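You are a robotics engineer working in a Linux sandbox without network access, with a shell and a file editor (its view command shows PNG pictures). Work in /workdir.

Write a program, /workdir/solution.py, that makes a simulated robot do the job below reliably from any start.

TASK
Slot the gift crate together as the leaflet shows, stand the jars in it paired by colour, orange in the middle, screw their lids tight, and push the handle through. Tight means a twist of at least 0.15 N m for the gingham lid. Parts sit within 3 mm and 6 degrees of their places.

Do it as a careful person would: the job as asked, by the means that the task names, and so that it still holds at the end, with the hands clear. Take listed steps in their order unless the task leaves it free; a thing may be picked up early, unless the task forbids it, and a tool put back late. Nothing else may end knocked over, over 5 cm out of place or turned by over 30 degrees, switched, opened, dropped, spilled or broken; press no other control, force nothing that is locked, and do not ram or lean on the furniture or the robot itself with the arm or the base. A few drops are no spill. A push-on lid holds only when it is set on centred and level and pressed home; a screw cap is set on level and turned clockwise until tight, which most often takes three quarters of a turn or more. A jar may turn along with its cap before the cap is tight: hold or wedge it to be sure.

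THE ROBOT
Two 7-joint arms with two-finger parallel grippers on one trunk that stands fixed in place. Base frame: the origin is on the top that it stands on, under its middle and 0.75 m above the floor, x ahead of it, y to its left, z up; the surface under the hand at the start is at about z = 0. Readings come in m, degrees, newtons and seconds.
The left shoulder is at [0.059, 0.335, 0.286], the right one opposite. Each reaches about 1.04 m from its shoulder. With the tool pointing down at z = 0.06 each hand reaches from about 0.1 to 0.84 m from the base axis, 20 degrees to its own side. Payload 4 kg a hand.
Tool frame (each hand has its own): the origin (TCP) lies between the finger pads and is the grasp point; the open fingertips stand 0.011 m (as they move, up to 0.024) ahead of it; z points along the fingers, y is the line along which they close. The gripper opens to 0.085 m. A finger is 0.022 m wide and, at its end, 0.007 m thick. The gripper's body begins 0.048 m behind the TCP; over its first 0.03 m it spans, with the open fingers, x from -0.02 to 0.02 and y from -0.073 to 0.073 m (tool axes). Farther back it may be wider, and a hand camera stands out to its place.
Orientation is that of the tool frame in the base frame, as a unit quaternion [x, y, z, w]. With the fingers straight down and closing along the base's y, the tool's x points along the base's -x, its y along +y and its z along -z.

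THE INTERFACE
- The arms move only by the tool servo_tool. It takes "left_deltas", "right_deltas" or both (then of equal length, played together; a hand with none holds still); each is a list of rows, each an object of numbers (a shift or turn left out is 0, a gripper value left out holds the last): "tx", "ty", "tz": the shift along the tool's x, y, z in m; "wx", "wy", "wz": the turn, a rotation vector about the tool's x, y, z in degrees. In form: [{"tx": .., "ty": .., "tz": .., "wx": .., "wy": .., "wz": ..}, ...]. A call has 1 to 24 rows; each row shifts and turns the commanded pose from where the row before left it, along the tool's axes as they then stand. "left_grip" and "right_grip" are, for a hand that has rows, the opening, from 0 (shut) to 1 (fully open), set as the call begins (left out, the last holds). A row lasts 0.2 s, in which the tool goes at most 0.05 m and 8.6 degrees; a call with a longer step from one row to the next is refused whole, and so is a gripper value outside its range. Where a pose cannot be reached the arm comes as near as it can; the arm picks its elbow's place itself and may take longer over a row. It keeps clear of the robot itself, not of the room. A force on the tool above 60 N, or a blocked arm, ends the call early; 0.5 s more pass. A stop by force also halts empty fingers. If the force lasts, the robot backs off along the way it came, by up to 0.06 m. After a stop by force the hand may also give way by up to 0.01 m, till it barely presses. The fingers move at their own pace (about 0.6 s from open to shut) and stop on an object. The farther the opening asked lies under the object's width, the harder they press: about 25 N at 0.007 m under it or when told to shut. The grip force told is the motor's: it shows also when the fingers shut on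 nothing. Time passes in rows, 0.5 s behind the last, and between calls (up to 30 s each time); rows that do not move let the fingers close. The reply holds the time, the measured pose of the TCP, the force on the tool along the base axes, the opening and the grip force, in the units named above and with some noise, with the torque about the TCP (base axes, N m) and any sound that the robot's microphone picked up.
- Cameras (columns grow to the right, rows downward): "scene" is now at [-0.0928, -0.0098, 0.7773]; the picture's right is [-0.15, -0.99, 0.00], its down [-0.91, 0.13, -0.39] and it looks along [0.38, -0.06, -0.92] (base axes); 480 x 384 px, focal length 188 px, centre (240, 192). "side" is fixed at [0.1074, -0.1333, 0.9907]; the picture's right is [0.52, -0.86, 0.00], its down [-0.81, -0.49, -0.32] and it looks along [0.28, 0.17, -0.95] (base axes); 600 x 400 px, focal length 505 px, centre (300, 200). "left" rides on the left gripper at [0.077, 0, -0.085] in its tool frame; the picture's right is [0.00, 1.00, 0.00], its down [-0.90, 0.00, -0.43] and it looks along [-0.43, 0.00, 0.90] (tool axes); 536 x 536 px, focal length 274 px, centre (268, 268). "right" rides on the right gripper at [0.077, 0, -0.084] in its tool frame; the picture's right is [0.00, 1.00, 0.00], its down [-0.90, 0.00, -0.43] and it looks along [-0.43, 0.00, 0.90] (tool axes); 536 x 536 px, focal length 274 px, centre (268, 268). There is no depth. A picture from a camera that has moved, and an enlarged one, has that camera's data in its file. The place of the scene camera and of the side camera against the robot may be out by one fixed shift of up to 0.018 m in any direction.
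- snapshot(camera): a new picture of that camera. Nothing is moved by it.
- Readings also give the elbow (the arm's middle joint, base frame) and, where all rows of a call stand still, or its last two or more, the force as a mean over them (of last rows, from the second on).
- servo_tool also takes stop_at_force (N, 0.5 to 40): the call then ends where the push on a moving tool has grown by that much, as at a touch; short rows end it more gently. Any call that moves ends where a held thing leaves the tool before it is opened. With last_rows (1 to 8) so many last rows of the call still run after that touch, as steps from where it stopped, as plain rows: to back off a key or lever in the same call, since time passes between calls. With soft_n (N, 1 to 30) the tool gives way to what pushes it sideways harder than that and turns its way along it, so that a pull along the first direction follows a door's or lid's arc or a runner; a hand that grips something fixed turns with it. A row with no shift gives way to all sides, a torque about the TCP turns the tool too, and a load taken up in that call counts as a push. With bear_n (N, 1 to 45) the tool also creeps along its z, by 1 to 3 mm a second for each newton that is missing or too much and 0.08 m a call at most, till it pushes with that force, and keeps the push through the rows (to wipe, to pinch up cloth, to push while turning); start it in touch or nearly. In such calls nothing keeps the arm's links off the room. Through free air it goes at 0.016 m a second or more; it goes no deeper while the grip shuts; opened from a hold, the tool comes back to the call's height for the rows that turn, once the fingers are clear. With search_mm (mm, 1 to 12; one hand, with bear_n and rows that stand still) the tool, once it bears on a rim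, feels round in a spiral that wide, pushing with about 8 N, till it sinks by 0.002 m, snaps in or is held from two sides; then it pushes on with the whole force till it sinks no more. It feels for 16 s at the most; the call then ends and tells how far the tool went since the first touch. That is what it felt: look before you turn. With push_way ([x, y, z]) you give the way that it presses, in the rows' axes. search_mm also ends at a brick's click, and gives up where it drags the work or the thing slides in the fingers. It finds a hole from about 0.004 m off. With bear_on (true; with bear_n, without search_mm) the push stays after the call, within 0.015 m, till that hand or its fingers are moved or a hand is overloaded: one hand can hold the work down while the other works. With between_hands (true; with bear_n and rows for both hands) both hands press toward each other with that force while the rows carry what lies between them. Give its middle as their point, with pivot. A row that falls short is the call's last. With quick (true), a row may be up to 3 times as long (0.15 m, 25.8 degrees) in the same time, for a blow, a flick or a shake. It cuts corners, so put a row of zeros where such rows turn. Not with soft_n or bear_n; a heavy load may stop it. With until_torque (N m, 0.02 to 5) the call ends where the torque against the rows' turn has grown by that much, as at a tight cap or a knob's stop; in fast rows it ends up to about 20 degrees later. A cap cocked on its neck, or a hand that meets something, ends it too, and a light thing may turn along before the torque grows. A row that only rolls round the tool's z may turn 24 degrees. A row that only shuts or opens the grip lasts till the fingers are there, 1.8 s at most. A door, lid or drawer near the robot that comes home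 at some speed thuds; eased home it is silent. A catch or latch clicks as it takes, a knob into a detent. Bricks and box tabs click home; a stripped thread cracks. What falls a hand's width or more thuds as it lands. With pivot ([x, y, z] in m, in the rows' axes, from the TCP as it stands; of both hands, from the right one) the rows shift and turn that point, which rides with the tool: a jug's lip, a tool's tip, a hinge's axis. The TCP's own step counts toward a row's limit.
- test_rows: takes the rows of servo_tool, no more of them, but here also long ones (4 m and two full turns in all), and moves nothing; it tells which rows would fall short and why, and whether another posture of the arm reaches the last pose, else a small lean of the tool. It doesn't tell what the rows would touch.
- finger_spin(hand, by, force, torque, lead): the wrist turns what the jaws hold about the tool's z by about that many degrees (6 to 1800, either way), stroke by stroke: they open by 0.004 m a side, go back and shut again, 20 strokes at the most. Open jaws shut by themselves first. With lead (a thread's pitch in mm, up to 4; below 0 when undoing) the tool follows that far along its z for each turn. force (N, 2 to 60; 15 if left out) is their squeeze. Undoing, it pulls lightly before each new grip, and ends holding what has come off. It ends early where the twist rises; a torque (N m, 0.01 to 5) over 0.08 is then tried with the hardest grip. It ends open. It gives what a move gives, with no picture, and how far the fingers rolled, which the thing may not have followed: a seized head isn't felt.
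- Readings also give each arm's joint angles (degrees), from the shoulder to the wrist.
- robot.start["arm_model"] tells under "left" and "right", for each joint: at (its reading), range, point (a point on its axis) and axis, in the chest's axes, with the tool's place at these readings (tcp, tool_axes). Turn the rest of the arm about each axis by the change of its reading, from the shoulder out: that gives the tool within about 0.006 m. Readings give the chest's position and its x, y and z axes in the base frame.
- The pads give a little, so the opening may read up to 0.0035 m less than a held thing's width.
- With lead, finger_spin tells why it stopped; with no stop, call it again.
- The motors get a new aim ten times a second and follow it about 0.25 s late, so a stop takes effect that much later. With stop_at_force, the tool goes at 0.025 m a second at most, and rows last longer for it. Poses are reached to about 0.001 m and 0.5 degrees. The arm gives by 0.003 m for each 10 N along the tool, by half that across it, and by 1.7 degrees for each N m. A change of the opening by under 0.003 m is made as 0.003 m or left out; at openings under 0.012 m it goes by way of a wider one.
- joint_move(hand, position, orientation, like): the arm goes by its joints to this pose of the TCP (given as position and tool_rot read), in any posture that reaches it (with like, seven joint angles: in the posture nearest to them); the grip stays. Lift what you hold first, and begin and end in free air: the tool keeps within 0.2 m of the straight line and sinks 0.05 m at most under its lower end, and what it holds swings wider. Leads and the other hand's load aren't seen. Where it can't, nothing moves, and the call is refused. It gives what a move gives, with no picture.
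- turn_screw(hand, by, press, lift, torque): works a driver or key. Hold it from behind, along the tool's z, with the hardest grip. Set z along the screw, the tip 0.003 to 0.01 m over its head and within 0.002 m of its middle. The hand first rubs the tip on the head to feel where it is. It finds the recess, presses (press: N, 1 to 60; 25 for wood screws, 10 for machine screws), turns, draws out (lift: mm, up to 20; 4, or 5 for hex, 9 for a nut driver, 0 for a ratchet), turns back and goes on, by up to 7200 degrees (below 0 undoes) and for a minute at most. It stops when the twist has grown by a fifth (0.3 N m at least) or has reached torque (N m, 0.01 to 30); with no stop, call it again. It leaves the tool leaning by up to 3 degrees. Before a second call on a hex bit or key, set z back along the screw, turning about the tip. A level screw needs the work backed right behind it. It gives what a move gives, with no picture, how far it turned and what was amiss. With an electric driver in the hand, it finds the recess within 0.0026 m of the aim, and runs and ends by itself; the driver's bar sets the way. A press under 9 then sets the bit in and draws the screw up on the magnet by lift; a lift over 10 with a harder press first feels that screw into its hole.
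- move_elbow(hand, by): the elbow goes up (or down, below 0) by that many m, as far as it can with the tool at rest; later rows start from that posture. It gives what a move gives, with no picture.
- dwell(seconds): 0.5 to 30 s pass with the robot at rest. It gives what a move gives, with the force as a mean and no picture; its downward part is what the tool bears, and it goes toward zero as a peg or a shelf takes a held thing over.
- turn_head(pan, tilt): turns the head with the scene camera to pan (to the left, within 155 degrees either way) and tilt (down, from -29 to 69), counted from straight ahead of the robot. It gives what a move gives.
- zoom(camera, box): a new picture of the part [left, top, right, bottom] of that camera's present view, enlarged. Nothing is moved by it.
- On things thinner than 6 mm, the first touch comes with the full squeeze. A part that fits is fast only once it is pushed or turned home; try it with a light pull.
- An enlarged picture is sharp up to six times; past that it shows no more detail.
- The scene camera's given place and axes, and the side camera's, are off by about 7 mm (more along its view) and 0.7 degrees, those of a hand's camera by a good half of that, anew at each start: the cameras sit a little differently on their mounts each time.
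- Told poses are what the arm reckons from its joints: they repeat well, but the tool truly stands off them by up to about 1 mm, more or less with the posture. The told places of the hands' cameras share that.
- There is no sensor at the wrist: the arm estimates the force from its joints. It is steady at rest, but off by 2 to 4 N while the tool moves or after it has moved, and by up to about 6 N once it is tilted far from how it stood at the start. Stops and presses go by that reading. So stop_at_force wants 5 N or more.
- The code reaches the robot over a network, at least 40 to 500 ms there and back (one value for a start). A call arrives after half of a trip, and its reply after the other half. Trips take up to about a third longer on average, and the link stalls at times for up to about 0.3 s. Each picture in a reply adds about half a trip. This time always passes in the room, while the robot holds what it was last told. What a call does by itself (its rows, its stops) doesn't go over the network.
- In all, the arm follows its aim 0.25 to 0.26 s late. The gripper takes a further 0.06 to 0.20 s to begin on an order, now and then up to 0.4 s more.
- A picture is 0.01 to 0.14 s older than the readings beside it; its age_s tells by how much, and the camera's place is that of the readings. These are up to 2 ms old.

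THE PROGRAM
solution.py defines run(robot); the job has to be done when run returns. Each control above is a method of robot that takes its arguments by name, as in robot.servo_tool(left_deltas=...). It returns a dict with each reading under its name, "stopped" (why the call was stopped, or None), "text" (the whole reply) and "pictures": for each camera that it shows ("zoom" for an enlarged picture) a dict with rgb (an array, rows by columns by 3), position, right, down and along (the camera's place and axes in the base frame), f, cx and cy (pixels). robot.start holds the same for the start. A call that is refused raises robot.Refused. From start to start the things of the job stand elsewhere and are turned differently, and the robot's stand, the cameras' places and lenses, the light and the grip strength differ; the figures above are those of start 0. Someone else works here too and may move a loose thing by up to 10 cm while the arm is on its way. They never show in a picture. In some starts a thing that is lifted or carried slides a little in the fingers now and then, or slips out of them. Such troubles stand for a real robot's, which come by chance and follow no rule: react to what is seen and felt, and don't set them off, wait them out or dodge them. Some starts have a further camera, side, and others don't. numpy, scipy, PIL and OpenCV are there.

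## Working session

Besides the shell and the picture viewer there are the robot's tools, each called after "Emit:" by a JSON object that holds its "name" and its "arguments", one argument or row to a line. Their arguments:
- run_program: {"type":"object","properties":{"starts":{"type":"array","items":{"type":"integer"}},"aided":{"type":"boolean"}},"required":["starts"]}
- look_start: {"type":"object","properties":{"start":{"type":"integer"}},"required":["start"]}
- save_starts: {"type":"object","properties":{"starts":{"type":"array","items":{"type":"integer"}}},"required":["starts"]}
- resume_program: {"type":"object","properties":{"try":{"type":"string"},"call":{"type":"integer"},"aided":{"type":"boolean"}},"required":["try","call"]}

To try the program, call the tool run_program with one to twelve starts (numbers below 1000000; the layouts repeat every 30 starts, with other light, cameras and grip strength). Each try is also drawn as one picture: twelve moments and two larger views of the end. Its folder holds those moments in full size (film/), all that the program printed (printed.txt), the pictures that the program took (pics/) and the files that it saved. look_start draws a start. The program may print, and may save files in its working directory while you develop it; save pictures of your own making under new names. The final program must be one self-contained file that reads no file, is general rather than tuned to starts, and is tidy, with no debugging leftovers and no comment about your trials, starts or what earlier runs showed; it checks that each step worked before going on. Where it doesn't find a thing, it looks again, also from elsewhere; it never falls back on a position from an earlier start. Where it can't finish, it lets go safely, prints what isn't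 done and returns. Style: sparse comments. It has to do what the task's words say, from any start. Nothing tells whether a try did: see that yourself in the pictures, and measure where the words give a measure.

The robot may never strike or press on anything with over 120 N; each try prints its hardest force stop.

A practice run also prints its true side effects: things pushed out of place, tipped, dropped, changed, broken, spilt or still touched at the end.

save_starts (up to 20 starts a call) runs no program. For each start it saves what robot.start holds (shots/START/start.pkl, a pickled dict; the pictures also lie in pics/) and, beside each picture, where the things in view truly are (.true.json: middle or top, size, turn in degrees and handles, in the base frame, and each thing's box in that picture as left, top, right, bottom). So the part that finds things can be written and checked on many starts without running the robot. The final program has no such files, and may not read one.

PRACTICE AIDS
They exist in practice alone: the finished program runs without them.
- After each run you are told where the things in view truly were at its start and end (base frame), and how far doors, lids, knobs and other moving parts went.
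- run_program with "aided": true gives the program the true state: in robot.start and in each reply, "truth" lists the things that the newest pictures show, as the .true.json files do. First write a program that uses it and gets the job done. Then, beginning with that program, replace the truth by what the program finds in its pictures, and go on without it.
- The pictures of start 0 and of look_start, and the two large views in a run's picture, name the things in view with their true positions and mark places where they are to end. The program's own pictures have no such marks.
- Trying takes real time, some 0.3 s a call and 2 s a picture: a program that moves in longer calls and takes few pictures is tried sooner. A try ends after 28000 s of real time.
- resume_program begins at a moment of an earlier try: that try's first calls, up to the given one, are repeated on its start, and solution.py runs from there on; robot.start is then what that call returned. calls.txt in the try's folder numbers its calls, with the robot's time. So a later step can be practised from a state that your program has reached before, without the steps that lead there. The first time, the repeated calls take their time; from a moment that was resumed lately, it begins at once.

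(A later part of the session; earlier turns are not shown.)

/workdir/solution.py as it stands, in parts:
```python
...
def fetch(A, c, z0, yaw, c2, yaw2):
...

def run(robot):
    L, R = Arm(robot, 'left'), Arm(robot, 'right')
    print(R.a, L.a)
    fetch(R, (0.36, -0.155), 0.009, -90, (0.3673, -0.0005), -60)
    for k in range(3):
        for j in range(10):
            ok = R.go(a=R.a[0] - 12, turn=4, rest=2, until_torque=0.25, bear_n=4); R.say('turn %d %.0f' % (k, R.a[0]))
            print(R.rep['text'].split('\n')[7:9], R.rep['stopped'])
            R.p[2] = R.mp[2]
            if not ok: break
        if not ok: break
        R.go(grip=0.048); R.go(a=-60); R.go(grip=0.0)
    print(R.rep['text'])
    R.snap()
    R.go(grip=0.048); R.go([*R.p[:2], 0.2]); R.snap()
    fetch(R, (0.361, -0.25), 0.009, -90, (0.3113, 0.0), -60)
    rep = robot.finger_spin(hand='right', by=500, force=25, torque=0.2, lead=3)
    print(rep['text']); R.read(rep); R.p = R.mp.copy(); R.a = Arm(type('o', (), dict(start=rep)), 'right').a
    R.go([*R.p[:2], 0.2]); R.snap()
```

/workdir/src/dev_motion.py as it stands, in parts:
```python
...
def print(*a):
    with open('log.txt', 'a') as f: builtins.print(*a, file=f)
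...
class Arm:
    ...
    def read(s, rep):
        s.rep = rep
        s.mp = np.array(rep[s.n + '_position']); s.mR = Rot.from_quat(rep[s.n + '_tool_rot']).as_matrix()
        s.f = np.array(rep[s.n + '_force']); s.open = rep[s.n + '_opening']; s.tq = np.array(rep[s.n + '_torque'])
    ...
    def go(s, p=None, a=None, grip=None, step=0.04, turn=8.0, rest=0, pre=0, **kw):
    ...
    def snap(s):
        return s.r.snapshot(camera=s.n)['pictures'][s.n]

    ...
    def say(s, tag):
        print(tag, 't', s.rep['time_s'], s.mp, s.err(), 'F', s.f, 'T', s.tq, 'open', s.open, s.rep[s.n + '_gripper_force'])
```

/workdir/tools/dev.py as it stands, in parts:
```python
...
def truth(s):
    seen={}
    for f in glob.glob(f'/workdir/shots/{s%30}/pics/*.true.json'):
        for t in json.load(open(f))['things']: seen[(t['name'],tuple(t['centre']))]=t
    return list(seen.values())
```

```bash
cd /workdir; cat src/a_geom.py; echo -----; cat src/b_fit.py; echo -----; cat tools/dev.py tools/util.py tools/mont.py
```

```text
import cv2
import numpy as np
from scipy.spatial import ConvexHull
from scipy.spatial.transform import Rotation

MM = 1e-3
DOWN = np.diag([-1.0, 1.0, -1.0])
UP = np.array([0.0, 0.0, 1.0])


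# ---------------------------------------------------------------- geometry

def rot(axis, degrees):
    return Rotation.from_euler(axis, degrees, degrees=True).as_matrix()


def spin(vector):
    return Rotation.from_rotvec(vector).as_matrix()


def spin_of(R):
    return Rotation.from_matrix(R).as_rotvec()


def pose(p=(0, 0, 0), R=np.eye(3)):
    T = np.eye(4)
    T[:3, :3], T[:3, 3] = R, p
    return T


def inverse(T):
    return pose(-T[:3, :3].T @ T[:3, 3], T[:3, :3].T)


def apply(T, points):
    return np.asarray(points, float) @ T[:3, :3].T + T[:3, 3]


def unit(v):
    return v / np.maximum(np.linalg.norm(v, axis=-1, keepdims=True), 1e-12)


def wrap(angle, period=360.0):
    return (angle + period / 2) % period - period / 2


def heading(v):
    return np.degrees(np.arctan2(v[1], v[0]))


def angle_between(a, b):
    return np.degrees(np.arccos(np.clip(unit(a) @ unit(b), -1, 1)))


def facing(yaw, pitch=0.0, roll=0.0):
    return rot('z', yaw) @ rot('y', pitch) @ rot('x', roll) @ DOWN


def angles_of(R, near):
    angles = Rotation.from_matrix(R @ DOWN).as_euler('ZYX', degrees=True)
    angles[0] = near + wrap(angles[0] - near)
    return angles


class Solid:
    """A union of convex pieces, each given by its corners."""

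    def __init__(self, pieces):
        self.pieces = [np.asarray(piece, float) for piece in pieces]
        self.planes = [np.unique(ConvexHull(piece).equations.round(7), axis=0) for piece in self.pieces]
        self.corners = np.vstack(self.pieces)
        self.reach = np.linalg.norm(self.corners, axis=1).max()

    def distance(self, points):
        return np.min([(points @ eq[:, :3].T + eq[:, 3]).max(1) for eq in self.planes], axis=0)

    def hides(self, points, eye, grow):
        hidden = np.zeros(len(points), bool)
        for eq in self.planes:
            at_point = points @ eq[:, :3].T + eq[:, 3] - grow
            slope = eq[:, :3] @ eye + eq[:, 3] - grow - at_point
            cross = -at_point / np.where(np.abs(slope) < 1e-12, 1e-12, slope)
            enter = np.where(slope <= -1e-12, cross, 0).max(1)
            leave = np.where(slope > -1e-12, cross, 1).min(1)
            hidden |= np.maximum(enter, 0) < np.minimum(leave, 1)
        return hidden


def extrude(polygon, thickness):
    return np.array([(x, y, z) for y in (-thickness / 2, thickness / 2) for x, z in polygon], float)


def box(x, y, z):
    return np.array([(a, b, c) for a in x for b in y for c in z], float)


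def panel(x0, x1, z0, z1, top=0.0, bottom=0.0):
    lower = [(x0, z0 + bottom), (x0 + bottom, z0), (x1 - bottom, z0), (x1, z0 + bottom)]
    upper = [(x1, z1 - top), (x1 - top, z1), (x0 + top, z1), (x0, z1 - top)]
    return (lower if bottom else lower[1:3]) + (upper if top else upper[1:3])


def both_sides(polygon):
    return [polygon, [(-x, z) for x, z in reversed(polygon)]]


def ring(radius, z, count=32):
    a = np.arange(count) * 2 * np.pi / count
    return np.c_[radius * np.cos(a), radius * np.sin(a), np.full(count, z)]


def rounded_square(half, corner, z, count=32):
    circle = ring(corner, z, count) @ rot('z', 180 / count)
    return circle + np.sign(circle) * [half - corner, half - corner, 0]


class Plate(Solid):
    """A flat part: x along it, y through it, z up, origin in its middle. Outlines are in mm, anticlockwise."""

    def __init__(self, name, polygons, thickness=8.0):
        every = np.vstack(polygons)
        polygons = [(np.array(p, float) - (every.min(0) + every.max(0)) / 2) * MM for p in polygons]
        self.name, self.thickness = name, thickness * MM
        self.length, self.height = np.ptp(every, axis=0) * MM
        super().__init__([extrude(p, self.thickness) for p in polygons])
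        rows = []
        across = np.array([0.0, 1.0, 0.0])
        for polygon in polygons:
            a = np.insert(polygon, 1, 0, axis=1)
            b = np.roll(a, -1, axis=0)
            span = np.linalg.norm(b - a, axis=1)
            way = unit(b - a)
            out = np.cross(across, way)
            for k in range(len(a)):
                line = a[k] + np.outer(np.arange(0.25 * MM, span[k], 0.5 * MM), way[k])
                free = np.r_[0, self.distance(line + 0.3 * MM * out[k]) > 0, 0]
                for i, j in np.flatnonzero(np.diff(free)).reshape(-1, 2):
                    size = (j - i) * 0.5 * MM
                    count = int(np.ceil(size / (9 * MM)))
                    for n in range(count * (size > 3 * MM)):
                        middle = a[k] + way[k] * (i * 0.5 * MM + size * (n + 0.5) / count)
                        for s in (-1, 1):
                            rows.append([*(middle + across * s * self.thickness / 2), *(way[k] * size / count * 0.35),
                                         *(across * s), *out[k], 20 * MM, self.thickness])
                beside = [a[k] + 0.5 * MM * way[k] + 0.3 * MM * out[k], a[k] - 0.5 * MM * way[k - 1] + 0.3 * MM * out[k - 1]]
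                if (self.distance(np.array(beside)) > 0).all():
                    rows.append([*a[k], *(across * self.thickness * 0.3), *out[k - 1], *out[k], span[k - 1], span[k]])
        rows = np.array(rows)
        self.middles, self.halves = rows[:, :3], rows[:, 3:6]
        self.normals, self.widths = rows[:, 6:12].reshape(-1, 2, 3), rows[:, 12:]

    def edges(self, view, T):
        """Visible edge stubs: middles, half lengths and the side on which the part's colour lies (none here)."""
        eye = apply(inverse(T), view.eye)
        sight = eye - self.middles
        cosine = np.einsum('nkj,nj->nk', self.normals, unit(sight))
        pixels = self.widths * cosine * view.f / np.linalg.norm(sight, axis=1)[:, None]
        outline = (cosine.max(1) > 0) & (cosine.min(1) <= 0)
        crease = (pixels.min(1) > 2.5) & (np.einsum('nj,nj->n', *self.normals.transpose(1, 0, 2)) < 0.9)
        keep = np.flatnonzero(outline | crease)
        keep = keep[~self.hides(self.middles[keep], eye, -0.05 * MM)]
        return apply(T, self.middles[keep]), self.halves[keep] @ T[:3, :3].T, np.zeros(len(keep))


END = Plate('end', [panel(-20, 20, 0, 11, bottom=1.5), panel(-70, 70, 11, 30),
                    *both_sides(panel(60.5, 70, 30, 49, top=1.5)),
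                    [(-51.5, 30), (51.5, 30), (51.5, 49), (17.3, 104), (-17.3, 104), (-51.5, 49)],
                    [(-17.3, 104), (17.3, 104), (16, 118.7), (11, 124.2), (4, 126), (-4, 126), (-11, 124.2), (-16, 118.7)]])
SIDE = Plate('side', [panel(-98, 98, 19, 38), panel(-79.5, 79.5, 0, 19, bottom=1.5),
                      *both_sides(panel(88.5, 98, 0, 19, bottom=1.5))])
LONG = Plate('long divider', [panel(-79, 79, 0, 15), panel(-23.5, 23.5, 15, 30, top=1.5),
                              *both_sides(panel(32.5, 79, 15, 30, top=1.5))])
SHORT = Plate('short divider', [panel(-51, 51, 15, 30), *both_sides(panel(4.5, 51, 0, 15, bottom=1.5))])
BASE = Plate('base', [panel(-79.5, 79.5, -70, 70), *both_sides(panel(88.5, 100, -70, 70)),
                      *both_sides(panel(79.5, 88.5, 20.5, 70)), *both_sides(panel(79.5, 88.5, -70, -20.5))], 12.0)


# ---------------------------------------------------------------- gripper

def linkage(opening):
    """The finger's joint (y, z in mm, tool frame) for an opening in m."""
    y = opening / 2 / MM + 7.6
    return y, -77.0 + np.sqrt(57.15 ** 2 - (y - 12.7) ** 2)


def tip_reach(opening):
    return (linkage(opening)[1] + 44.6) * MM


def bar(a, b, radius, half_width):
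    disc = ring(radius, 0, 8)[:, :2]
    return np.array([(x, y, z) for x in (-half_width, half_width) for y, z in np.vstack([disc + a, disc + b])])


def gripper(opening, cache={}):
    key = round(opening / MM)
    if key not in cache:
        inner = key / 2
        y, z = linkage(key * MM)
        tip = z + 44.6
        swing = np.arcsin((y - 12.7) / 57.15)
        knuckle = np.array([30.6, -82.5]) + 31.7 * np.array([np.sin(swing + 0.97), np.cos(swing + 0.97)])
        outer = np.array([y + 17.7, z - 6.2])
        finger = [box((-11, 11), (inner, inner + 6.5), (tip - 37.5, tip)),
                  box((-7.5, 7.5), (inner + 6.5, inner + 12.8), (z, tip - 6.3)),
                  bar((y, z), outer, 6.2, 13.5), bar(outer, knuckle, 6.2, 13.5), bar(knuckle, (30.6, -82.5), 7, 6),
                  bar((y, z), (12.7, -77), 6.2, 13.5), bar((0.7 * y + 3.8, 0.7 * z - 23), (12.7, -77), 6.2, 19.5)]
        palm = np.vstack([box((-15, 15), (-21, 21), (-47, -48)), box((-15, 15), (-42, 42), (-78, -100))])
        body = [palm, np.vstack([ring(38, -95, 12), ring(38, -150, 12)]), np.vstack([ring(58, -150, 12), ring(58, -340, 12)]),
                box((-56, -29), (-13, 13), (-135, -79))]
        cache[key] = Solid([p * MM for p in finger + [p * [1, -1, 1] for p in finger] + body])
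    return cache[key]
-----


# ---------------------------------------------------------------- pictures and model fitting

class Mount:
    """How a hand camera truly sits, relative to where it is told to be."""

    def __init__(self):
        self.error = np.eye(4)


class View:
    def __init__(self, picture, mount, tool, opening):
        self.rgb = np.ascontiguousarray(picture['rgb'][..., :3]).astype(np.float32)
        axes = np.array([picture['right'], picture['down'], picture['along']], float).T
        self.told = pose(picture['position'], Rotation.from_matrix(axes).as_matrix())
        self.f, self.centre = picture['f'], np.array([picture['cx'], picture['cy']]) - 0.5
        self.size = np.array(self.rgb.shape[1::-1])
        self.mount, self.tool, self.opening = mount, tool, opening
        self.layers = {}

    @property
    def frame(self):
        return self.told @ self.mount.error

    @property
    def eye(self):
        return self.frame[:3, 3]

    def project(self, points):
        local = apply(inverse(self.frame), points)
        return self.centre + self.f * local[..., :2] / np.maximum(local[..., 2:], 1e-3)

    def on_level(self, pixels, z):
        rays = np.insert((np.asarray(pixels, float) - self.centre) / self.f, 2, 1, axis=-1) @ self.frame[:3, :3].T
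        return self.eye + rays * (z - self.eye[2]) / np.minimum(rays[..., 2:], -1e-3)

    def sees(self, points, others=(), border=4):
        pixels = self.project(points)
        seen = ((pixels > border) & (pixels < self.size - 1 - border)).all(1)
        for solid, T, grow in [(gripper(self.opening), self.tool, 0.8 * MM)] + [(s, T, -0.2 * MM) for s, T in others]:
            if seen.any():
                back = inverse(T)
                seen[seen] = ~solid.hides(apply(back, points[seen]), apply(back, self.eye), grow)
        return seen

    def layer(self, function):
        if function not in self.layers:
            image = function(self.rgb).astype(np.float32)
            self.layers[function] = image.reshape(*self.rgb.shape[:2], -1)
        return self.layers[function]


def sample(image, pixels):
    maps = pixels.reshape(len(pixels), -1, 2).astype(np.float32)
    values = cv2.remap(image, maps, None, cv2.INTER_LINEAR, borderMode=cv2.BORDER_REPLICATE)
    return values.reshape(*pixels.shape[:-1], -1)


def shade(rgb):
    lab = cv2.cvtColor(cv2.GaussianBlur(rgb, (0, 0), 0.6) / 255, cv2.COLOR_RGB2Lab)
    return lab * [1.0, 1.3, 1.3]


def find_edges(view, model, T, reach, others=()):
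    """Match the model's visible edges to the picture within reach pixels."""
    points, halves, inside = model.edges(view, T)
    if len(points):
        along = (view.project(points + halves) - view.project(points - halves)) / 2
        keep = view.sees(points, others) & (np.linalg.norm(along, axis=1) > 0.5)
        points, along, inside = points[keep], along[keep], inside[keep]
    if not len(points):
        return None
    pixels = view.project(points)
    normal = unit(along[:, ::-1] * [1, -1])
    steps = np.arange(-np.ceil(reach * 2) - 2, np.ceil(reach * 2) + 3) / 2
    grid = (pixels[:, None, None] + steps[:, None, None] * normal[:, None, None]
            + np.linspace(-1, 1, 5)[:, None] * along[:, None, None])
    profile = sample(view.layer(getattr(model, 'tint', shade)), grid).mean(2)
    slope = profile[:, 2:] - profile[:, :-2]
    strength = np.where(inside[:, None] == 0, np.linalg.norm(slope, axis=2), slope[..., 0] * inside[:, None])
    left, middle, right = strength[:, :-2], strength[:, 1:-1], strength[:, 2:]
    offsets = steps[2:-2]
    merit = np.where((middle >= left) & (middle > right), np.sqrt(np.maximum(middle, 0)), 0)
    best = np.argmax(merit * np.exp(-0.7 * (offsets / reach) ** 2), axis=1)
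    rows = np.arange(len(points))
    a, b, c = left[rows, best], middle[rows, best], right[rows, best]
    shift = offsets[best] + 0.25 * np.clip((a - c) / np.minimum(a - 2 * b + c, -1e-6), -1, 1)
    weight = np.clip((merit[rows, best] ** 2 - 0.7) / 2.5, 0, 1)
    return dict(points=points, normal=normal, target=pixels + shift[:, None] * normal, shift=shift, weight=weight)


def fit(model, T, views, free, reach=(6, 4, 2.5, 1.5, 1.5), others=(), axes=np.eye(3), mount=None):
    """Refine a pose on edges. free: expected error along and about the axes, in mm and degrees.

    With a mount, the camera's seat is refined too. Returns the pose and the share of edges that agree with it."""
    sigma = np.maximum(np.r_[np.array(free[:3]) * MM, np.radians(free[3:])], 1e-7)
    if mount:
        sigma = np.r_[sigma, [5 * MM] * 3, [0.01] * 3]
    start, T = T, T.copy()
    for pixels in reach:
        found = [(view, find_edges(view, model, T, pixels, others)) for view in views]
        found = [(view, e, apply(inverse(T), e['points'])) for view, e in found if e]
        if not found:
            return T, 0.0
        for _ in range(3):
            state = np.r_[(T[:3, 3] - start[:3, 3]) @ axes, spin_of(T[:3, :3] @ start[:3, :3].T) @ axes]
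            if mount:
                state = np.r_[state, mount.error[:3, 3], spin_of(mount.error[:3, :3])]
            normal, push = np.diag(sigma ** -2), -state / sigma ** 2
            for view, e, local in found:
                frame, points = view.frame, apply(T, local)
                seen = apply(inverse(frame), points)
                miss = ((view.project(points) - e['target']) * e['normal']).sum(1)
                pull = np.c_[e['normal'], -(e['normal'] * seen[:, :2]).sum(1) / seen[:, 2]] * view.f / seen[:, 2:]
                world = pull @ frame[:3, :3].T
                J = np.c_[world @ axes, np.cross(points - T[:3, 3], world) @ axes]
                if mount:
                    J = np.c_[J, -pull, -np.cross(seen, pull)]
                weight = e['weight'] / (1 + (miss / (0.3 * pixels)) ** 2) ** 2 / (0.4 * pixels) ** 2
                normal, push = normal + J.T @ (J * weight[:, None]), push - J.T @ (miss * weight)
            step = np.linalg.solve(normal, push)
            T = pose(T[:3, 3] + axes @ step[:3], spin(axes @ step[3:6]) @ T[:3, :3])
            if mount:
                mount.error = mount.error @ pose(step[6:9], spin(step[9:]))
    return T, agreement(model, T, views, others)


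def agreement(model, T, views, others=(), within=1.0):
    found = [e for e in (find_edges(view, model, T, 2.0, others) for view in views) if e]
    marks = np.concatenate([e['weight'] * np.exp(-0.5 * (e['shift'] / within) ** 2) for e in found] + [np.zeros(3)])
    return marks.mean()
-----
import sys, glob, json, pickle, os, re
sys.path.insert(0,'/workdir/tools')
import numpy as np, cv2
from util import load, save
from mont import mont
np.set_printoptions(precision=4, suppress=True, linewidth=170)
for f in sorted(glob.glob('/workdir/src/[a-c]_*.py')):
    exec(compile(open(f).read(), f, 'exec'))
def start_mount(run, hand):
    s=int(run.split('start')[-1].strip('/'))
    pic=load(f'{run}/pics/000_{hand}')
    d=pickle.load(open(f'/workdir/shots/{s}/start.pkl','rb'))
    tool=pose(d[hand+'_position'],Rotation.from_quat(d[hand+'_tool_rot']).as_matrix())
    v=View(pic,Mount(),tool,0.085)
    return inverse(tool)@v.told
def load_views(run, hand, mount=None, opening=0.085):
    mount=mount or Mount(); M=start_mount(run,hand); out=[]
    for f in sorted(glob.glob(f'{run}/pics/*_{hand}.png'))[1:]:
        v=View(load(f),mount,None,opening); v.tool=v.told@inverse(M); v.file=f; out.append(v)
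    return out
def draw(view, items, scale=2, reach=2.0, crop=None, others=()):
    im=cv2.resize(view.rgb.astype(np.uint8),None,fx=scale,fy=scale,interpolation=cv2.INTER_CUBIC)
    S=lambda u:tuple(np.round(((u+0.5)*scale-0.5)*16).astype(int))
    allp=[]
    for model,T in items:
        P,H,_=model.edges(view,T)
        if not len(P): continue
        k=view.sees(P,others)
        for p,h in zip(P[k],H[k]):
            cv2.line(im,S(view.project(p-h)),S(view.project(p+h)),(0,255,0),1,cv2.LINE_AA,4)
        allp.append(view.project(P))
    if crop and allp:
        u=(np.vstack(allp)*scale); c=np.clip((u.min(0)+u.max(0))/2,crop/2,np.array(im.shape[1::-1])-crop/2).astype(int)
        im=im[c[1]-crop//2:c[1]+crop//2,c[0]-crop//2:c[0]+crop//2]
    return im
def draw_solid(im, view, solid, T, scale=2, col=(0,255,255)):
    for p in solid.pieces:
        P=apply(T,p)
        if (apply(inverse(view.frame),P)[:,2]<0.005).any(): continue
        h=cv2.convexHull(((view.project(P)+0.5)*scale-0.5).astype(np.float32))
        cv2.polylines(im,[np.round(h*16).astype(np.int32)],True,col,1,cv2.LINE_AA,4)
    return im
def truth(s):
    seen={}
    for f in glob.glob(f'/workdir/shots/{s%30}/pics/*.true.json'):
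        for t in json.load(open(f))['things']: seen[(t['name'],tuple(t['centre']))]=t
    return list(seen.values())
import json, numpy as np, cv2
from PIL import Image
def load(path):
    path=path.replace('.png','').replace('.json','')
    d=json.load(open(path+'.json')); d={k:(np.array(v) if isinstance(v,list) else v) for k,v in d.items()}
    d['rgb']=np.array(Image.open(path+'.png').convert('RGB')); return d
def proj(pic,P):
    d=np.asarray(P)-pic['position']; z=d@pic['along']
    return np.stack([pic['cx']+pic['f']*(d@pic['right'])/z, pic['cy']+pic['f']*(d@pic['down'])/z],-1)
def rect(pic,o,a,b,ra,rb,res):
    A=np.arange(ra[0],ra[1],res)+res/2; B=np.arange(rb[1],rb[0],-res)-res/2
    P=np.array(o)+A[None,:,None]*np.array(a)+B[:,None,None]*np.array(b)
    u=(proj(pic,P)-0.5).astype(np.float32)
    return cv2.remap(pic['rgb'],u[...,0],u[...,1],cv2.INTER_CUBIC)
def grid(im,ra,rb,res,step=0.01):
    im=im.copy(); ov=im.copy()
    for v in np.arange(np.ceil(ra[0]/step)*step,ra[1],step):
        x=int(round((v-ra[0])/res)); cv2.line(ov,(x,0),(x,im.shape[0]),(0,0,255),1); cv2.putText(im,'%d'%round(v*1000),(x+2,12),0,0.4,(255,0,255),1); cv2.putText(ov,'%d'%round(v*1000),(x+2,12),0,0.4,(255,0,255),1)
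    for v in np.arange(np.ceil(rb[0]/step)*step,rb[1],step):
        y=int(round((rb[1]-v)/res)); cv2.line(ov,(0,y),(im.shape[1],y),(0,0,255),1); cv2.putText(im,'%d'%round(v*1000),(2,y-2),0,0.4,(255,0,255),1); cv2.putText(ov,'%d'%round(v*1000),(2,y-2),0,0.4,(255,0,255),1)
    return cv2.addWeighted(im,0.65,ov,0.35,0)
def save(p,im): Image.fromarray(im).save(p)
import sys, numpy as np
from PIL import Image, ImageDraw
def mont(files, out, cols=4, scale=1.0, labels=None):
    ims=[Image.open(f).convert('RGB') if isinstance(f,str) else Image.fromarray(f) for f in files]
    ims=[i.resize((int(i.width*scale),int(i.height*scale)),Image.LANCZOS) for i in ims]
    w=max(i.width for i in ims); h=max(i.height for i in ims)
    rows=(len(ims)+cols-1)//cols
    M=Image.new('RGB',(w*cols,h*rows))
    for k,i in enumerate(ims):
        M.paste(i,((k%cols)*w,(k//cols)*h))
        lab = labels[k] if labels else (files[k][-28:] if isinstance(files[k],str) else str(k))
        d=ImageDraw.Draw(M); d.rectangle([(k%cols)*w,(k//cols)*h,(k%cols)*w+6*len(lab)+4,(k//cols)*h+12],fill='black'); d.text(((k%cols)*w+2,(k//cols)*h),lab,fill='yellow')
    M.save(out)
if __name__=='__main__':
    mont(sys.argv[4:], sys.argv[1], int(sys.argv[2]), float(sys.argv[3]))
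```

```bash
cd /workdir; python3 tools/mont.py v/m.png 4 0.75 runs/008_start4/pics/*.png; tail -50 runs/008_start4/calls.txt | cut -c1-200; cat runs/008_start4/printed.txt | tail
```

```text
267 475.5 s snapshot
268 481.3 s servo_tool
269 482.8 s servo_tool
270 484.3 s servo_tool
271 485.6 s servo_tool
272 487.0 s servo_tool
273 488.4 s servo_tool
274 489.4 s servo_tool
275 490.9 s servo_tool
276 492.9 s servo_tool
277 494.5 s servo_tool
278 496.1 s servo_tool
279 497.3 s servo_tool
280 499.2 s servo_tool
281 501.0 s servo_tool
282 501.4 s snapshot
283 504.3 s servo_tool
284 504.6 s snapshot
285 506.6 s servo_tool
286 508.8 s servo_tool
287 510.7 s servo_tool
288 512.5 s servo_tool
289 514.3 s servo_tool
290 516.2 s servo_tool
291 518.5 s servo_tool
292 520.4 s servo_tool
293 522.2 s servo_tool
294 524.0 s servo_tool
295 525.4 s servo_tool
296 529.2 s servo_tool
297 530.7 s servo_tool
298 532.2 s servo_tool
299 532.6 s snapshot
300 534.1 s servo_tool
301 535.5 s servo_tool
302 535.9 s snapshot
303 537.1 s servo_tool
304 539.4 s servo_tool
305 541.4 s servo_tool
306 543.1 s servo_tool
307 544.8 s servo_tool
308 546.6 s servo_tool
309 548.8 s servo_tool
310 550.6 s servo_tool
311 551.0 s snapshot
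312 553.8 s servo_tool
313 554.2 s snapshot
314 599.4 s finger_spin
315 601.0 s servo_tool
316 601.4 s snapshot
```

View /workdir/v/m.png

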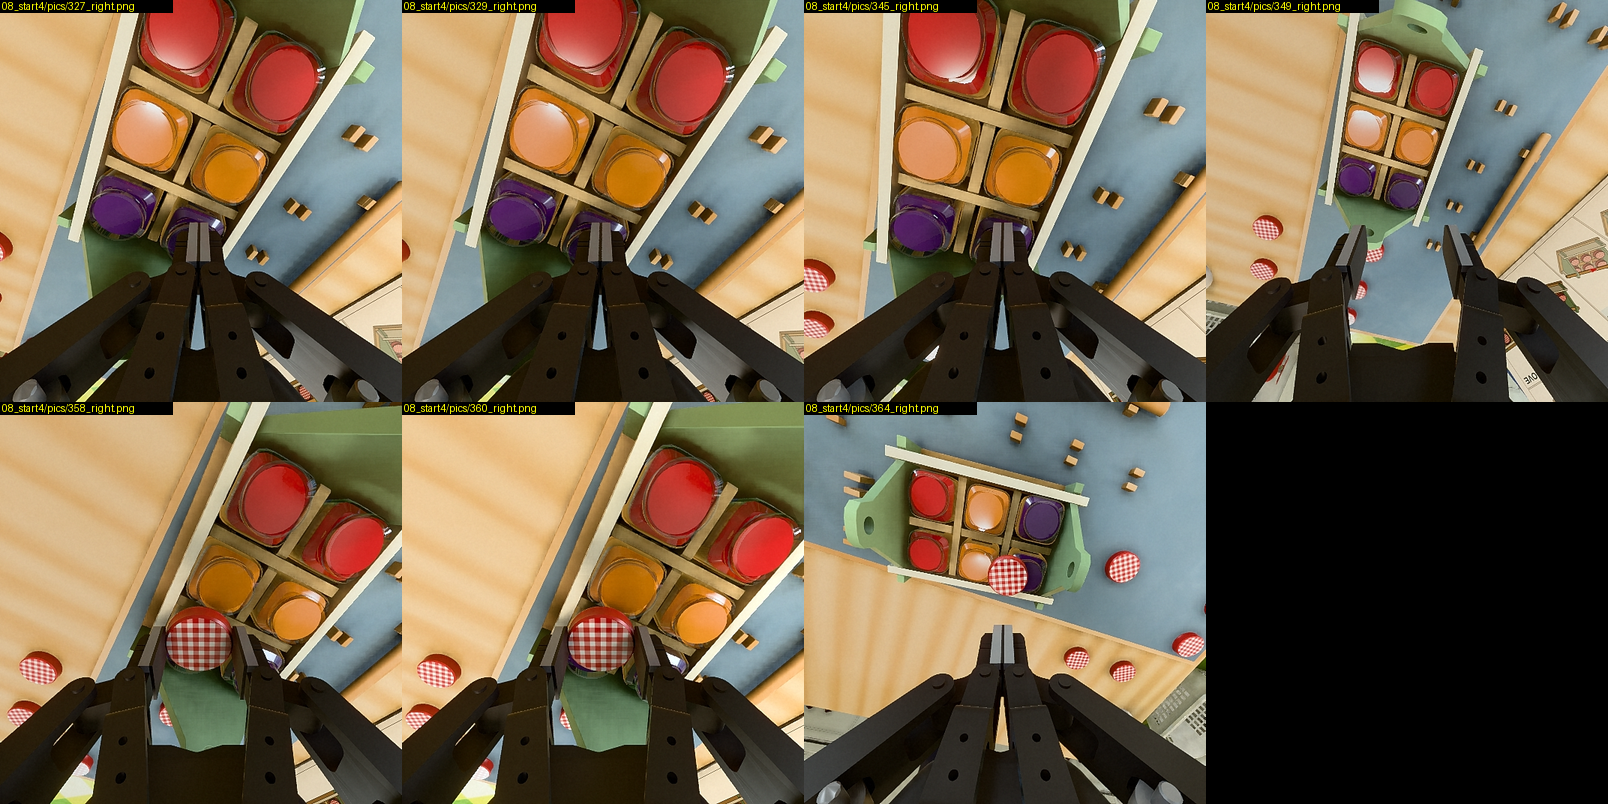

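View /workdir/runs/008_start4/film.png

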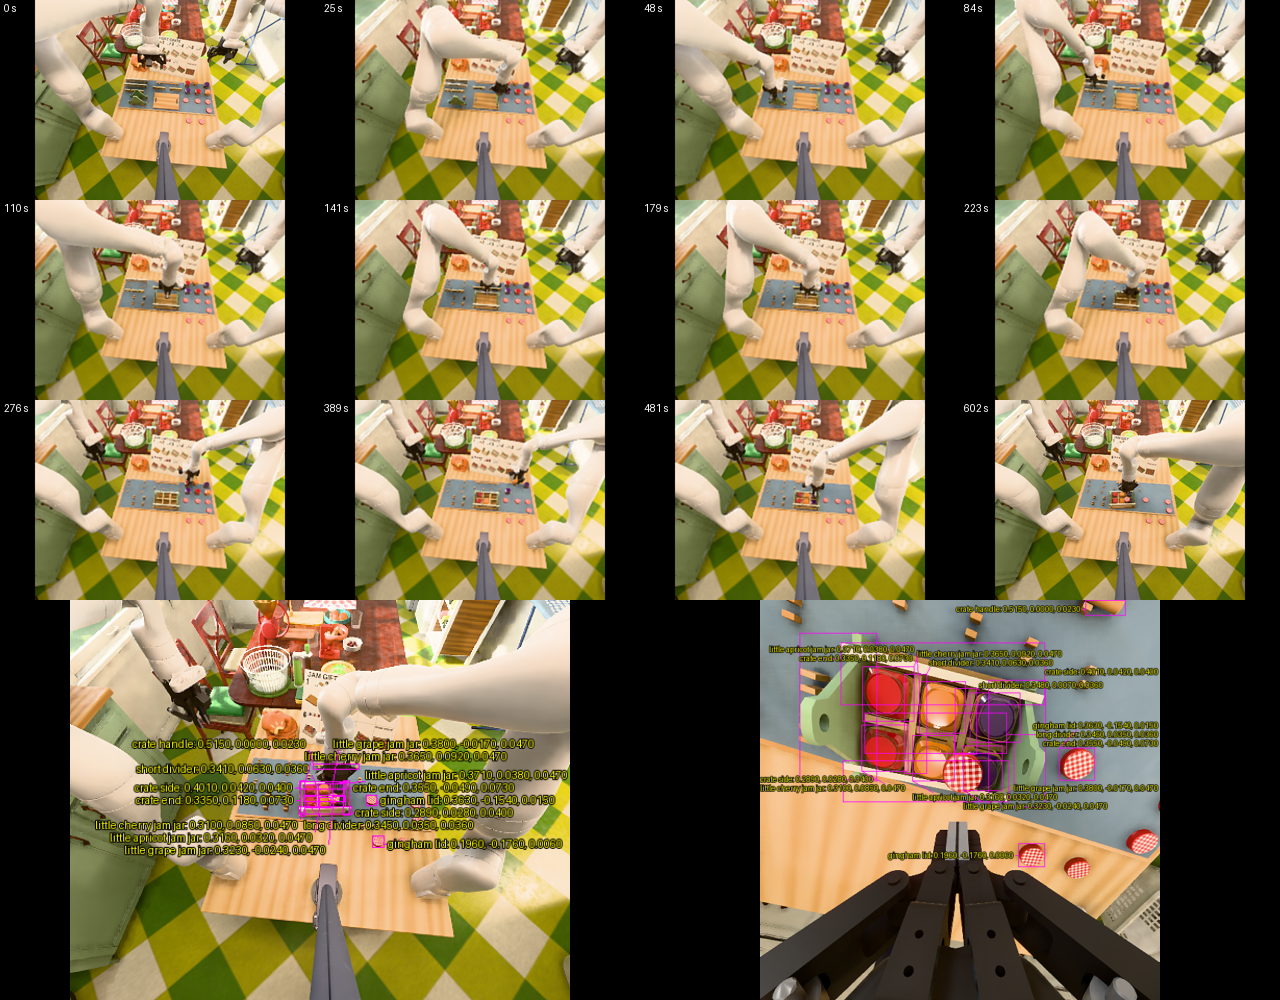

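```bash
cd /workdir; python3 - <<'E'
import sys; sys.path.insert(0,'tools')
from dev import *
for t in truth(4):
    if 'lid' in t['name']: print(t)
E
cat src/dev_motion.py | tail -30; python3 - <<'E'
s=open('/workdir/solution.py').read()
i=s.index('def run(robot):')
s=s[:i]+'''def run(robot):
    L, R = Arm(robot, 'left'), Arm(robot, 'right')
    fetch(R, (0.361, -0.25), 0.009, -90, (0.3673, -0.0005), -60)
    for k in range(4):
        for j in range(10):
            ok = R.go(a=R.a[0] - 12, turn=4, rest=2, until_torque=0.25, bear_n=4); R.say('turn %d %.0f' % (k, R.a[0]))
            R.p[2] = R.mp[2]
            if not ok: break
        if not ok: break
        R.snap()
        R.go(grip=0.048); R.go(a=-60); R.go(grip=0.0)
    print(R.rep['text'])
    R.snap()
    R.go(grip=0.048); R.go([*R.p[:2], 0.2]); R.snap()
'''
open('/workdir/solution.py','w').write(s)
E
```

```text
{'name': 'gingham lid', 'centre': [0.36, -0.155, 0.015], 'size': [0.042, 0.042, 0.011], 'yaw': -143.0, 'tilt': 0, 'foot_top_z': [0.009, 0.02], 'box': [91, 177, 123, 206]}
{'name': 'gingham lid', 'centre': [0.196, -0.176, 0.006], 'size': [0.042, 0.042, 0.011], 'yaw': 12.0, 'tilt': 0, 'foot_top_z': [0.0, 0.011], 'box': [44, 41, 82, 83]}
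                if rep['stopped'] and "row's line" in rep['stopped']:
                    if np.linalg.norm(d) > 1e-6 and np.allclose(a, s.a):
                        s.p = s.p + d * ((s.mp - s.p) @ d) / (d @ d)
                    else:
                        s.a = np.array([e[0], s.a[1], s.a[2]])
                else:
                    s.p, s.a = s.mp.copy(), e
                return False
        s.p, s.a = p, a
        return True
    def err(s):
        return np.round((s.mp - s.p) * 1000, 1), np.round(np.degrees(rotvec(s.mR @ facing(*s.a).T)), 2)
    def view(s, target, dist, yaw, pitch, row=-12.0):
        R = facing(yaw, pitch)
        ang = np.radians(25.4 + row)
        ray = R @ np.array([-np.sin(ang), 0, np.cos(ang)])
        return np.array(target) - ray * dist - R @ np.array([0.077, 0, -0.085])
    def snap(s):
        return s.r.snapshot(camera=s.n)['pictures'][s.n]

    def settle(s):
        for k in range(3):
            e = s.p - s.mp; w = rotvec(s.mR.T @ facing(*s.a))
            if np.abs(e).max() < 0.00035 and np.abs(w).max() < 0.004: break
            t = s.mR.T @ e
            row = dict(zip(('tx', 'ty', 'tz', 'wx', 'wy', 'wz'), map(float, [*t, *np.degrees(w)])))
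            s.read(s.r.servo_tool(**{s.n + '_deltas': [row, {'tx': 0.0}, {'tx': 0.0}]}))
            print('  settle', k, (e * 1000).round(1), np.degrees(w).round(2), s.err())
    def say(s, tag):
        print(tag, 't', s.rep['time_s'], s.mp, s.err(), 'F', s.f, 'T', s.tq, 'open', s.open, s.rep[s.n + '_gripper_force'])
```

Emit:
{"name": "resume_program", "arguments": {
  "try": "runs/007_start4",
  "call": 273,
  "aided": true
}}

```text
start 4: the program ran to its end; ended at 556 s after 38 calls; force stops 0; side effects: none; picture: runs/009_start4/film.png
truly, at the start (base frame, m): crate end middle [0.348, 0.22, 0.072], turned -90.0 degrees; crate side middle [0.515, 0.27, 0.028], turned -90.0 degrees; short divider middle [0.455, 0.07, 0.024], turned -90.0 degrees; crate end middle [0.292, 0.22, 0.072], turned -90.0 degrees; crate side middle [0.463, 0.27, 0.028], turned -90.0 degrees; short divider middle [0.455, -0.07, 0.024], turned -90.0 degrees; long divider middle [0.408, 0.27, 0.024], turned -90.0 degrees; little cherry jam jar middle [0.513, -0.17, 0.035], turned -90.0 degrees; little cherry jam jar middle [0.437, -0.25, 0.035], turned -90.0 degrees; little apricot jam jar middle [0.533, -0.238, 0.035], turned -67.0 degrees; little apricot jam jar middle [0.437, -0.33, 0.035], turned -90.0 degrees; little grape jam jar middle [0.513, -0.33, 0.035], turned -90.0 degrees; little grape jam jar middle [0.437, -0.17, 0.035], turned -90.0 degrees; crate handle middle [0.515, 0.0, 0.023], turned 0.0 degrees; gingham lid middle [0.36, -0.155, 0.015], turned -143.0 degrees; gingham lid middle [0.196, -0.176, 0.006], turned 12.0 degrees
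truly, at the end (base frame, m): crate end middle [0.34, -0.084, 0.073], turned 0.0 degrees; crate side middle [0.397, 0.0, 0.04], turned -90.0 degrees; short divider middle [0.339, -0.029, 0.036], turned -2.0 degrees; crate end middle [0.341, 0.084, 0.073], turned 0.0 degrees; crate side middle [0.284, -0.001, 0.04], turned -90.0 degrees; short divider middle [0.339, 0.028, 0.036], turned 2.0 degrees; long divider middle [0.338, 0.0, 0.036], turned -90.0 degrees; little cherry jam jar middle [0.312, 0.056, 0.047], turned -90.0 degrees; little cherry jam jar middle [0.368, 0.056, 0.047], turned -90.0 degrees; little apricot jam jar middle [0.367, -0.001, 0.047], turned -113.0 degrees; little apricot jam jar middle [0.311, 0.0, 0.047], turned -91.0 degrees; little grape jam jar middle [0.368, -0.057, 0.047], turned -90.0 degrees; little grape jam jar middle [0.312, -0.056, 0.047], turned -90.0 degrees; crate handle middle [0.515, 0.0, 0.023], turned 0.0 degrees; gingham lid middle [0.36, -0.155, 0.015], turned -143.0 degrees; gingham lid middle [0.196, -0.176, 0.006], turned 12.0 degrees
```

```bash
cd /workdir; cat runs/009_start4/log.txt | cut -c1-220; python3 tools/mont.py v/m.png 3 1 runs/009_start4/pics/*.png
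```

```text
lid gripped t 496.8 [ 0.3611 -0.2502  0.0356] (array([ 0.1, -0.2,  0.1]), array([-0.41,  0.08, -0.  ])) F [ 0.4 -0.7 -0.2] T [-0.12  0.1  -0.06] open 0.0424 24.6
above t 502.7 [ 0.3681 -0.001   0.103 ] (array([ 0.8, -0.5, -1. ]), array([-0.21, -0.14, -0.26])) F [ 1.9  0.6 -1.1] T [-0.19  0.39  0.24] open 0.0424 24.6
STOP stopped in row 10 (right hand): the force on the tool changed by as much as was asked; the commanded pose now lies on the row's line, as far along as the tool got [ 0.3682 -0.0005  0.0947] [2.3 0.8 0.3]
down t 506.1 [ 0.3682 -0.0005  0.0947] (array([0.9, 0. , 0. ]), array([-0.21, -0.14, -0.26])) F [2.3 0.8 0.3] T [-0.07  0.5   0.21] open 0.0424 24.9
turn 0 -72 t 508.5 [ 0.3685 -0.0007  0.0944] (array([ 1.2, -0.2, -0.3]), array([-0.35,  0.11, -0.02])) F [ 0.3 -1.6  3.9] T [-0.04  0.3   0.12] open 0.0424 25.3
turn 0 -84 t 510.3 [ 0.3685 -0.0008  0.0942] (array([ 1.2, -0.3, -0.2]), array([-0.26,  0.23, -0.09])) F [-0.1 -1.2  3.2] T [0.03 0.03 0.08] open 0.0424 24.3
turn 0 -96 t 512.1 [ 0.3682 -0.0009  0.0939] (array([ 0.9, -0.4, -0.3]), array([-0.24,  0.09, -0.08])) F [ 2.  -0.1  3.1] T [-0.09  0.38  0.05] open 0.0424 24.6
turn 0 -108 t 514.0 [ 0.3677 -0.0011  0.0936] (array([ 0.4, -0.6, -0.3]), array([-0.16,  0.03, -0.3 ])) F [-0.1 -1.6  2.8] T [ 0.29  0.25 -0.05] open 0.0424 24.0
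turn 0 -120 t 515.8 [ 0.3681 -0.001   0.0934] (array([ 0.8, -0.5, -0.2]), array([-0.11,  0.2 ,  0.1 ])) F [-0.9 -0.3  2.4] T [-0.08  0.21 -0.12] open 0.0424 24.9
turn 0 -132 t 518.0 [ 0.3678 -0.0004  0.0934] (array([0.5, 0.1, 0. ]), array([-0.26,  0.01,  0.16])) F [0.5 0.3 3.9] T [-0.02  0.32  0.02] open 0.0424 24.4
turn 0 -144 t 519.9 [ 3.676e-01 -3.000e-04  9.320e-02] (array([ 0.3,  0.2, -0.2]), array([-0.22,  0.29,  0.  ])) F [-0.4  1.7  4.4] T [-0.11  0.23  0.03] open 0.0424 24.8
turn 0 -156 t 521.7 [ 0.3679 -0.0004  0.093 ] (array([ 0.6,  0.1, -0.2]), array([ 0.09,  0.14, -0.23])) F [ 0.3 -0.6  3.1] T [ 0.    0.39 -0.09] open 0.0424 24.0
turn 0 -168 t 524.0 [ 0.3682 -0.0006  0.0928] (array([ 0.9, -0.1, -0.2]), array([-0.02,  0.23,  0.05])) F [ 0.1 -1.   5.1] T [ 0.11  0.42 -0.09] open 0.0424 24.2
turn 0 -180 t 525.8 [ 0.368  -0.0007  0.0926] (array([ 0.7, -0.2, -0.2]), array([ 0.23, -0.23, -0.34])) F [-1.4  0.6  4.3] T [-0.02  0.05 -0.11] open 0.0424 24.7
turn 1 -72 t 535.9 [ 0.3687 -0.0009  0.0919] (array([ 1.4, -0.4, -0.7]), array([-0.35,  0.11, -0.02])) F [-0.7 -1.   3.7] T [ 0.14  0.23 -0.06] open 0.0424 24.5
turn 1 -84 t 537.7 [ 0.3685 -0.001   0.0918] (array([ 1.2, -0.5, -0.1]), array([-0.32, -0.02,  0.08])) F [1.  0.6 4.4] T [-0.05  0.44 -0.15] open 0.0424 24.9
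turn 1 -96 t 540.0 [ 0.3686 -0.0013  0.0917] (array([ 1.3, -0.8, -0.1]), array([-0.25, -0.07, -0.16])) F [1.2 0.9 3.9] T [-0.21  0.48  0.02] open 0.0424 24.7
turn 1 -108 t 541.8 [ 0.3684 -0.0013  0.0915] (array([ 1.1, -0.8, -0.2]), array([-0.09, -0.07,  0.02])) F [-0.6 -0.2  3. ] T [-0.11  0.36 -0.02] open 0.0424 24.7
turn 1 -120 t 544.1 [ 0.3682 -0.0006  0.0912] (array([ 0.9, -0.1, -0.3]), array([-0.06,  0.1 ,  0.26])) F [-0.1 -1.2  3.1] T [0.   0.11 0.13] open 0.0424 24.4
turn 1 -132 t 546.0 [ 0.368  -0.0005  0.091 ] (array([ 0.7,  0. , -0.2]), array([-0.1 , -0.05,  0.41])) F [0.  1.3 4.1] T [-0.03  0.18  0.15] open 0.0424 24.2
turn 1 -144 t 548.2 [ 0.3679 -0.0004  0.0908] (array([ 0.6,  0.1, -0.2]), array([0.  , 0.  , 0.36])) F [-0.7  2.   3.2] T [-0.19  0.16  0.06] open 0.0424 24.4
turn 1 -156 t 550.4 [ 3.678e-01 -3.000e-04  8.990e-02] (array([ 0.5,  0.2, -0.9]), array([-0.18, -0.27,  0.01])) F [-0.3  0.7  4.1] T [ 0.13  0.2  -0.23] open 0.0416 23.7
STOP stopped in row 3 (right hand): the torque grew by the amount asked; the commanded pose is now the measured one [ 0.3678 -0.0005  0.0895] [ 0.2  1.5 -0.3]
turn 1 -160 t 551.8 [ 0.3678 -0.0005  0.0895] (array([0., 0., 0.]), array([ 0., -0., -0.])) F [ 0.2  1.5 -0.3] T [-0.13  0.02 -0.12] open 0.0412 22.7
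time_s: 551.8
left_position: [0.419, 0.4206, 0.3291]
left_tool_rot: [-0.501, 0.865, -0.001, 0.001]
left_force: [-1.8, -1.7, -1.3]
left_torque: [0.2, -0.3, 0.11]
left_opening: 0.016
left_gripper_force: 0.2
left_joint angles: [-44.7, 11.3, -36.8, 92.3, 6.7, 78.6, 126.9]
left_elbow: [0.1113, 0.3901, 0.6989]
right_position: [0.3678, -0.0005, 0.0895]
right_tool_rot: [0.985, 0.172, 0.003, 0.0]
right_force: [0.2, 1.5, -0.3]
right_torque: [-0.13, 0.02, -0.12]
right_opening: 0.0412
right_gripper_force: 22.7
right_joint angles: [40.2, 35.2, -9.9, 103.0, 8.7, 42.3, -34.9]
right_elbow: [0.2481, -0.178, 0.6298]
right joints allow a turn about the tool's z of: [200.0, -260.0]
chest position: [-0.0001, -0.0, 0.2858]
chest axes: [[1.0, 0.0, 0.0], [0.0, 1.0, 0.0], [0.0, 0.0, 1.0]]
head pan, tilt: [5.0, 61.0]
stopped in row 3 (right hand): the torque grew by the amount asked; the commanded pose is now the measured one
```

View /workdir/v/m.png

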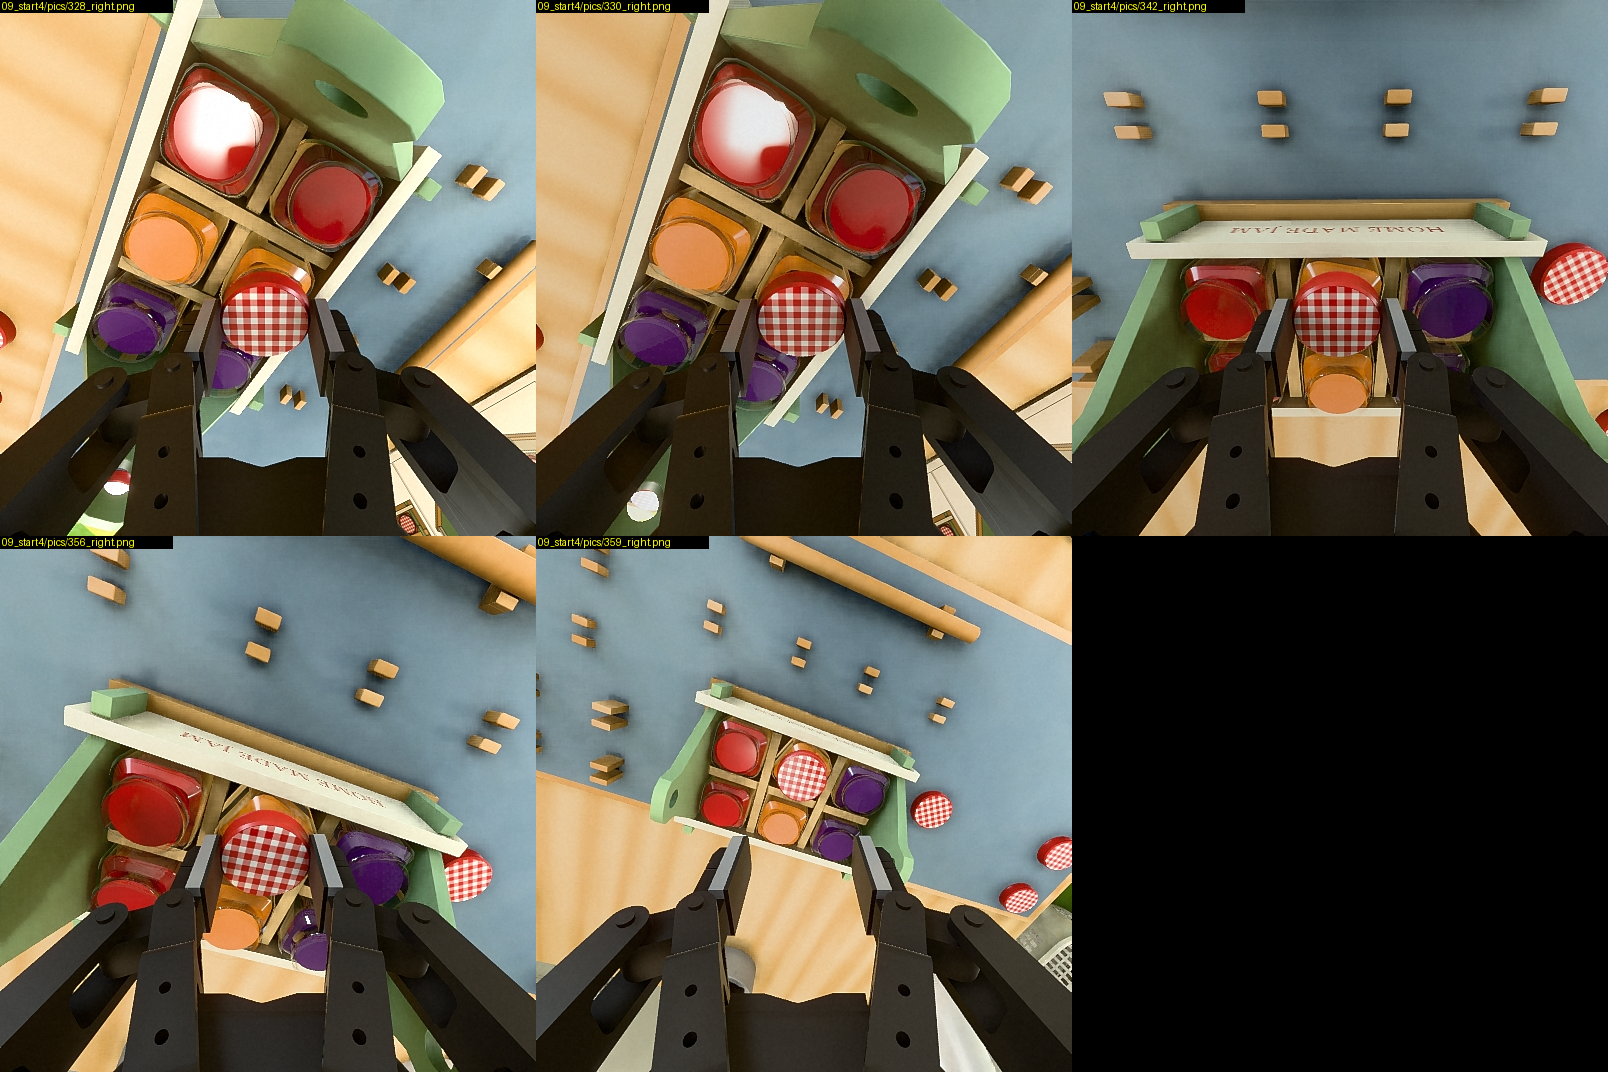

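```bash
cd /workdir; python3 - <<'E'
s=open('/workdir/solution.py').read()
i=s.index('def run(robot):')
s=s[:i]+'''def look(robot, R):
    rep = robot.snapshot(camera='right')
    for t in rep.get('truth', {}).get('right', rep.get('truth', [])) if isinstance(rep.get('truth'), dict) else rep.get('truth', []):
        if isinstance(t, dict) and ('lid' in t['name'] or 'grape' in t['name']): print('   ', {k: v for k, v in t.items() if k not in ('box', 'size')})
def run(robot):
    L, R = Arm(robot, 'left'), Arm(robot, 'right')
    R.go([0.36, -0.2, 0.22])
    for thr in (0.03, 0.06, 0.1, 0.15):
        res = []
        for k in range(6):
            a = R.a[0]
            ok = R.go(a=R.a[0] + (-30 if k % 2 else 30), turn=3, until_torque=thr)
            res.append((ok, round(R.a[0] - a), R.tq[2]))
        print(thr, res)
    fetch(R, (0.36, -0.155), 0.009, -255, (0.368, -0.0565), -90)
    look(robot, R)
    for k in range(12):
        ok = R.go(a=-120, turn=3, until_torque=0.2, bear_n=5); R.say('turn %d %.0f' % (k, R.a[0]))
        R.p[2] = R.mp[2]
        look(robot, R)
        if not ok: break
        R.go(grip=0.047); R.go(a=-85); R.go(grip=0.0)
    print(R.rep['text'])
    R.go(grip=0.047); R.go(a=-90); R.go([*R.p[:2], 0.2]); look(robot, R)
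'''
open('/workdir/solution.py','w').write(s)
E
```

```text
(no output)
```

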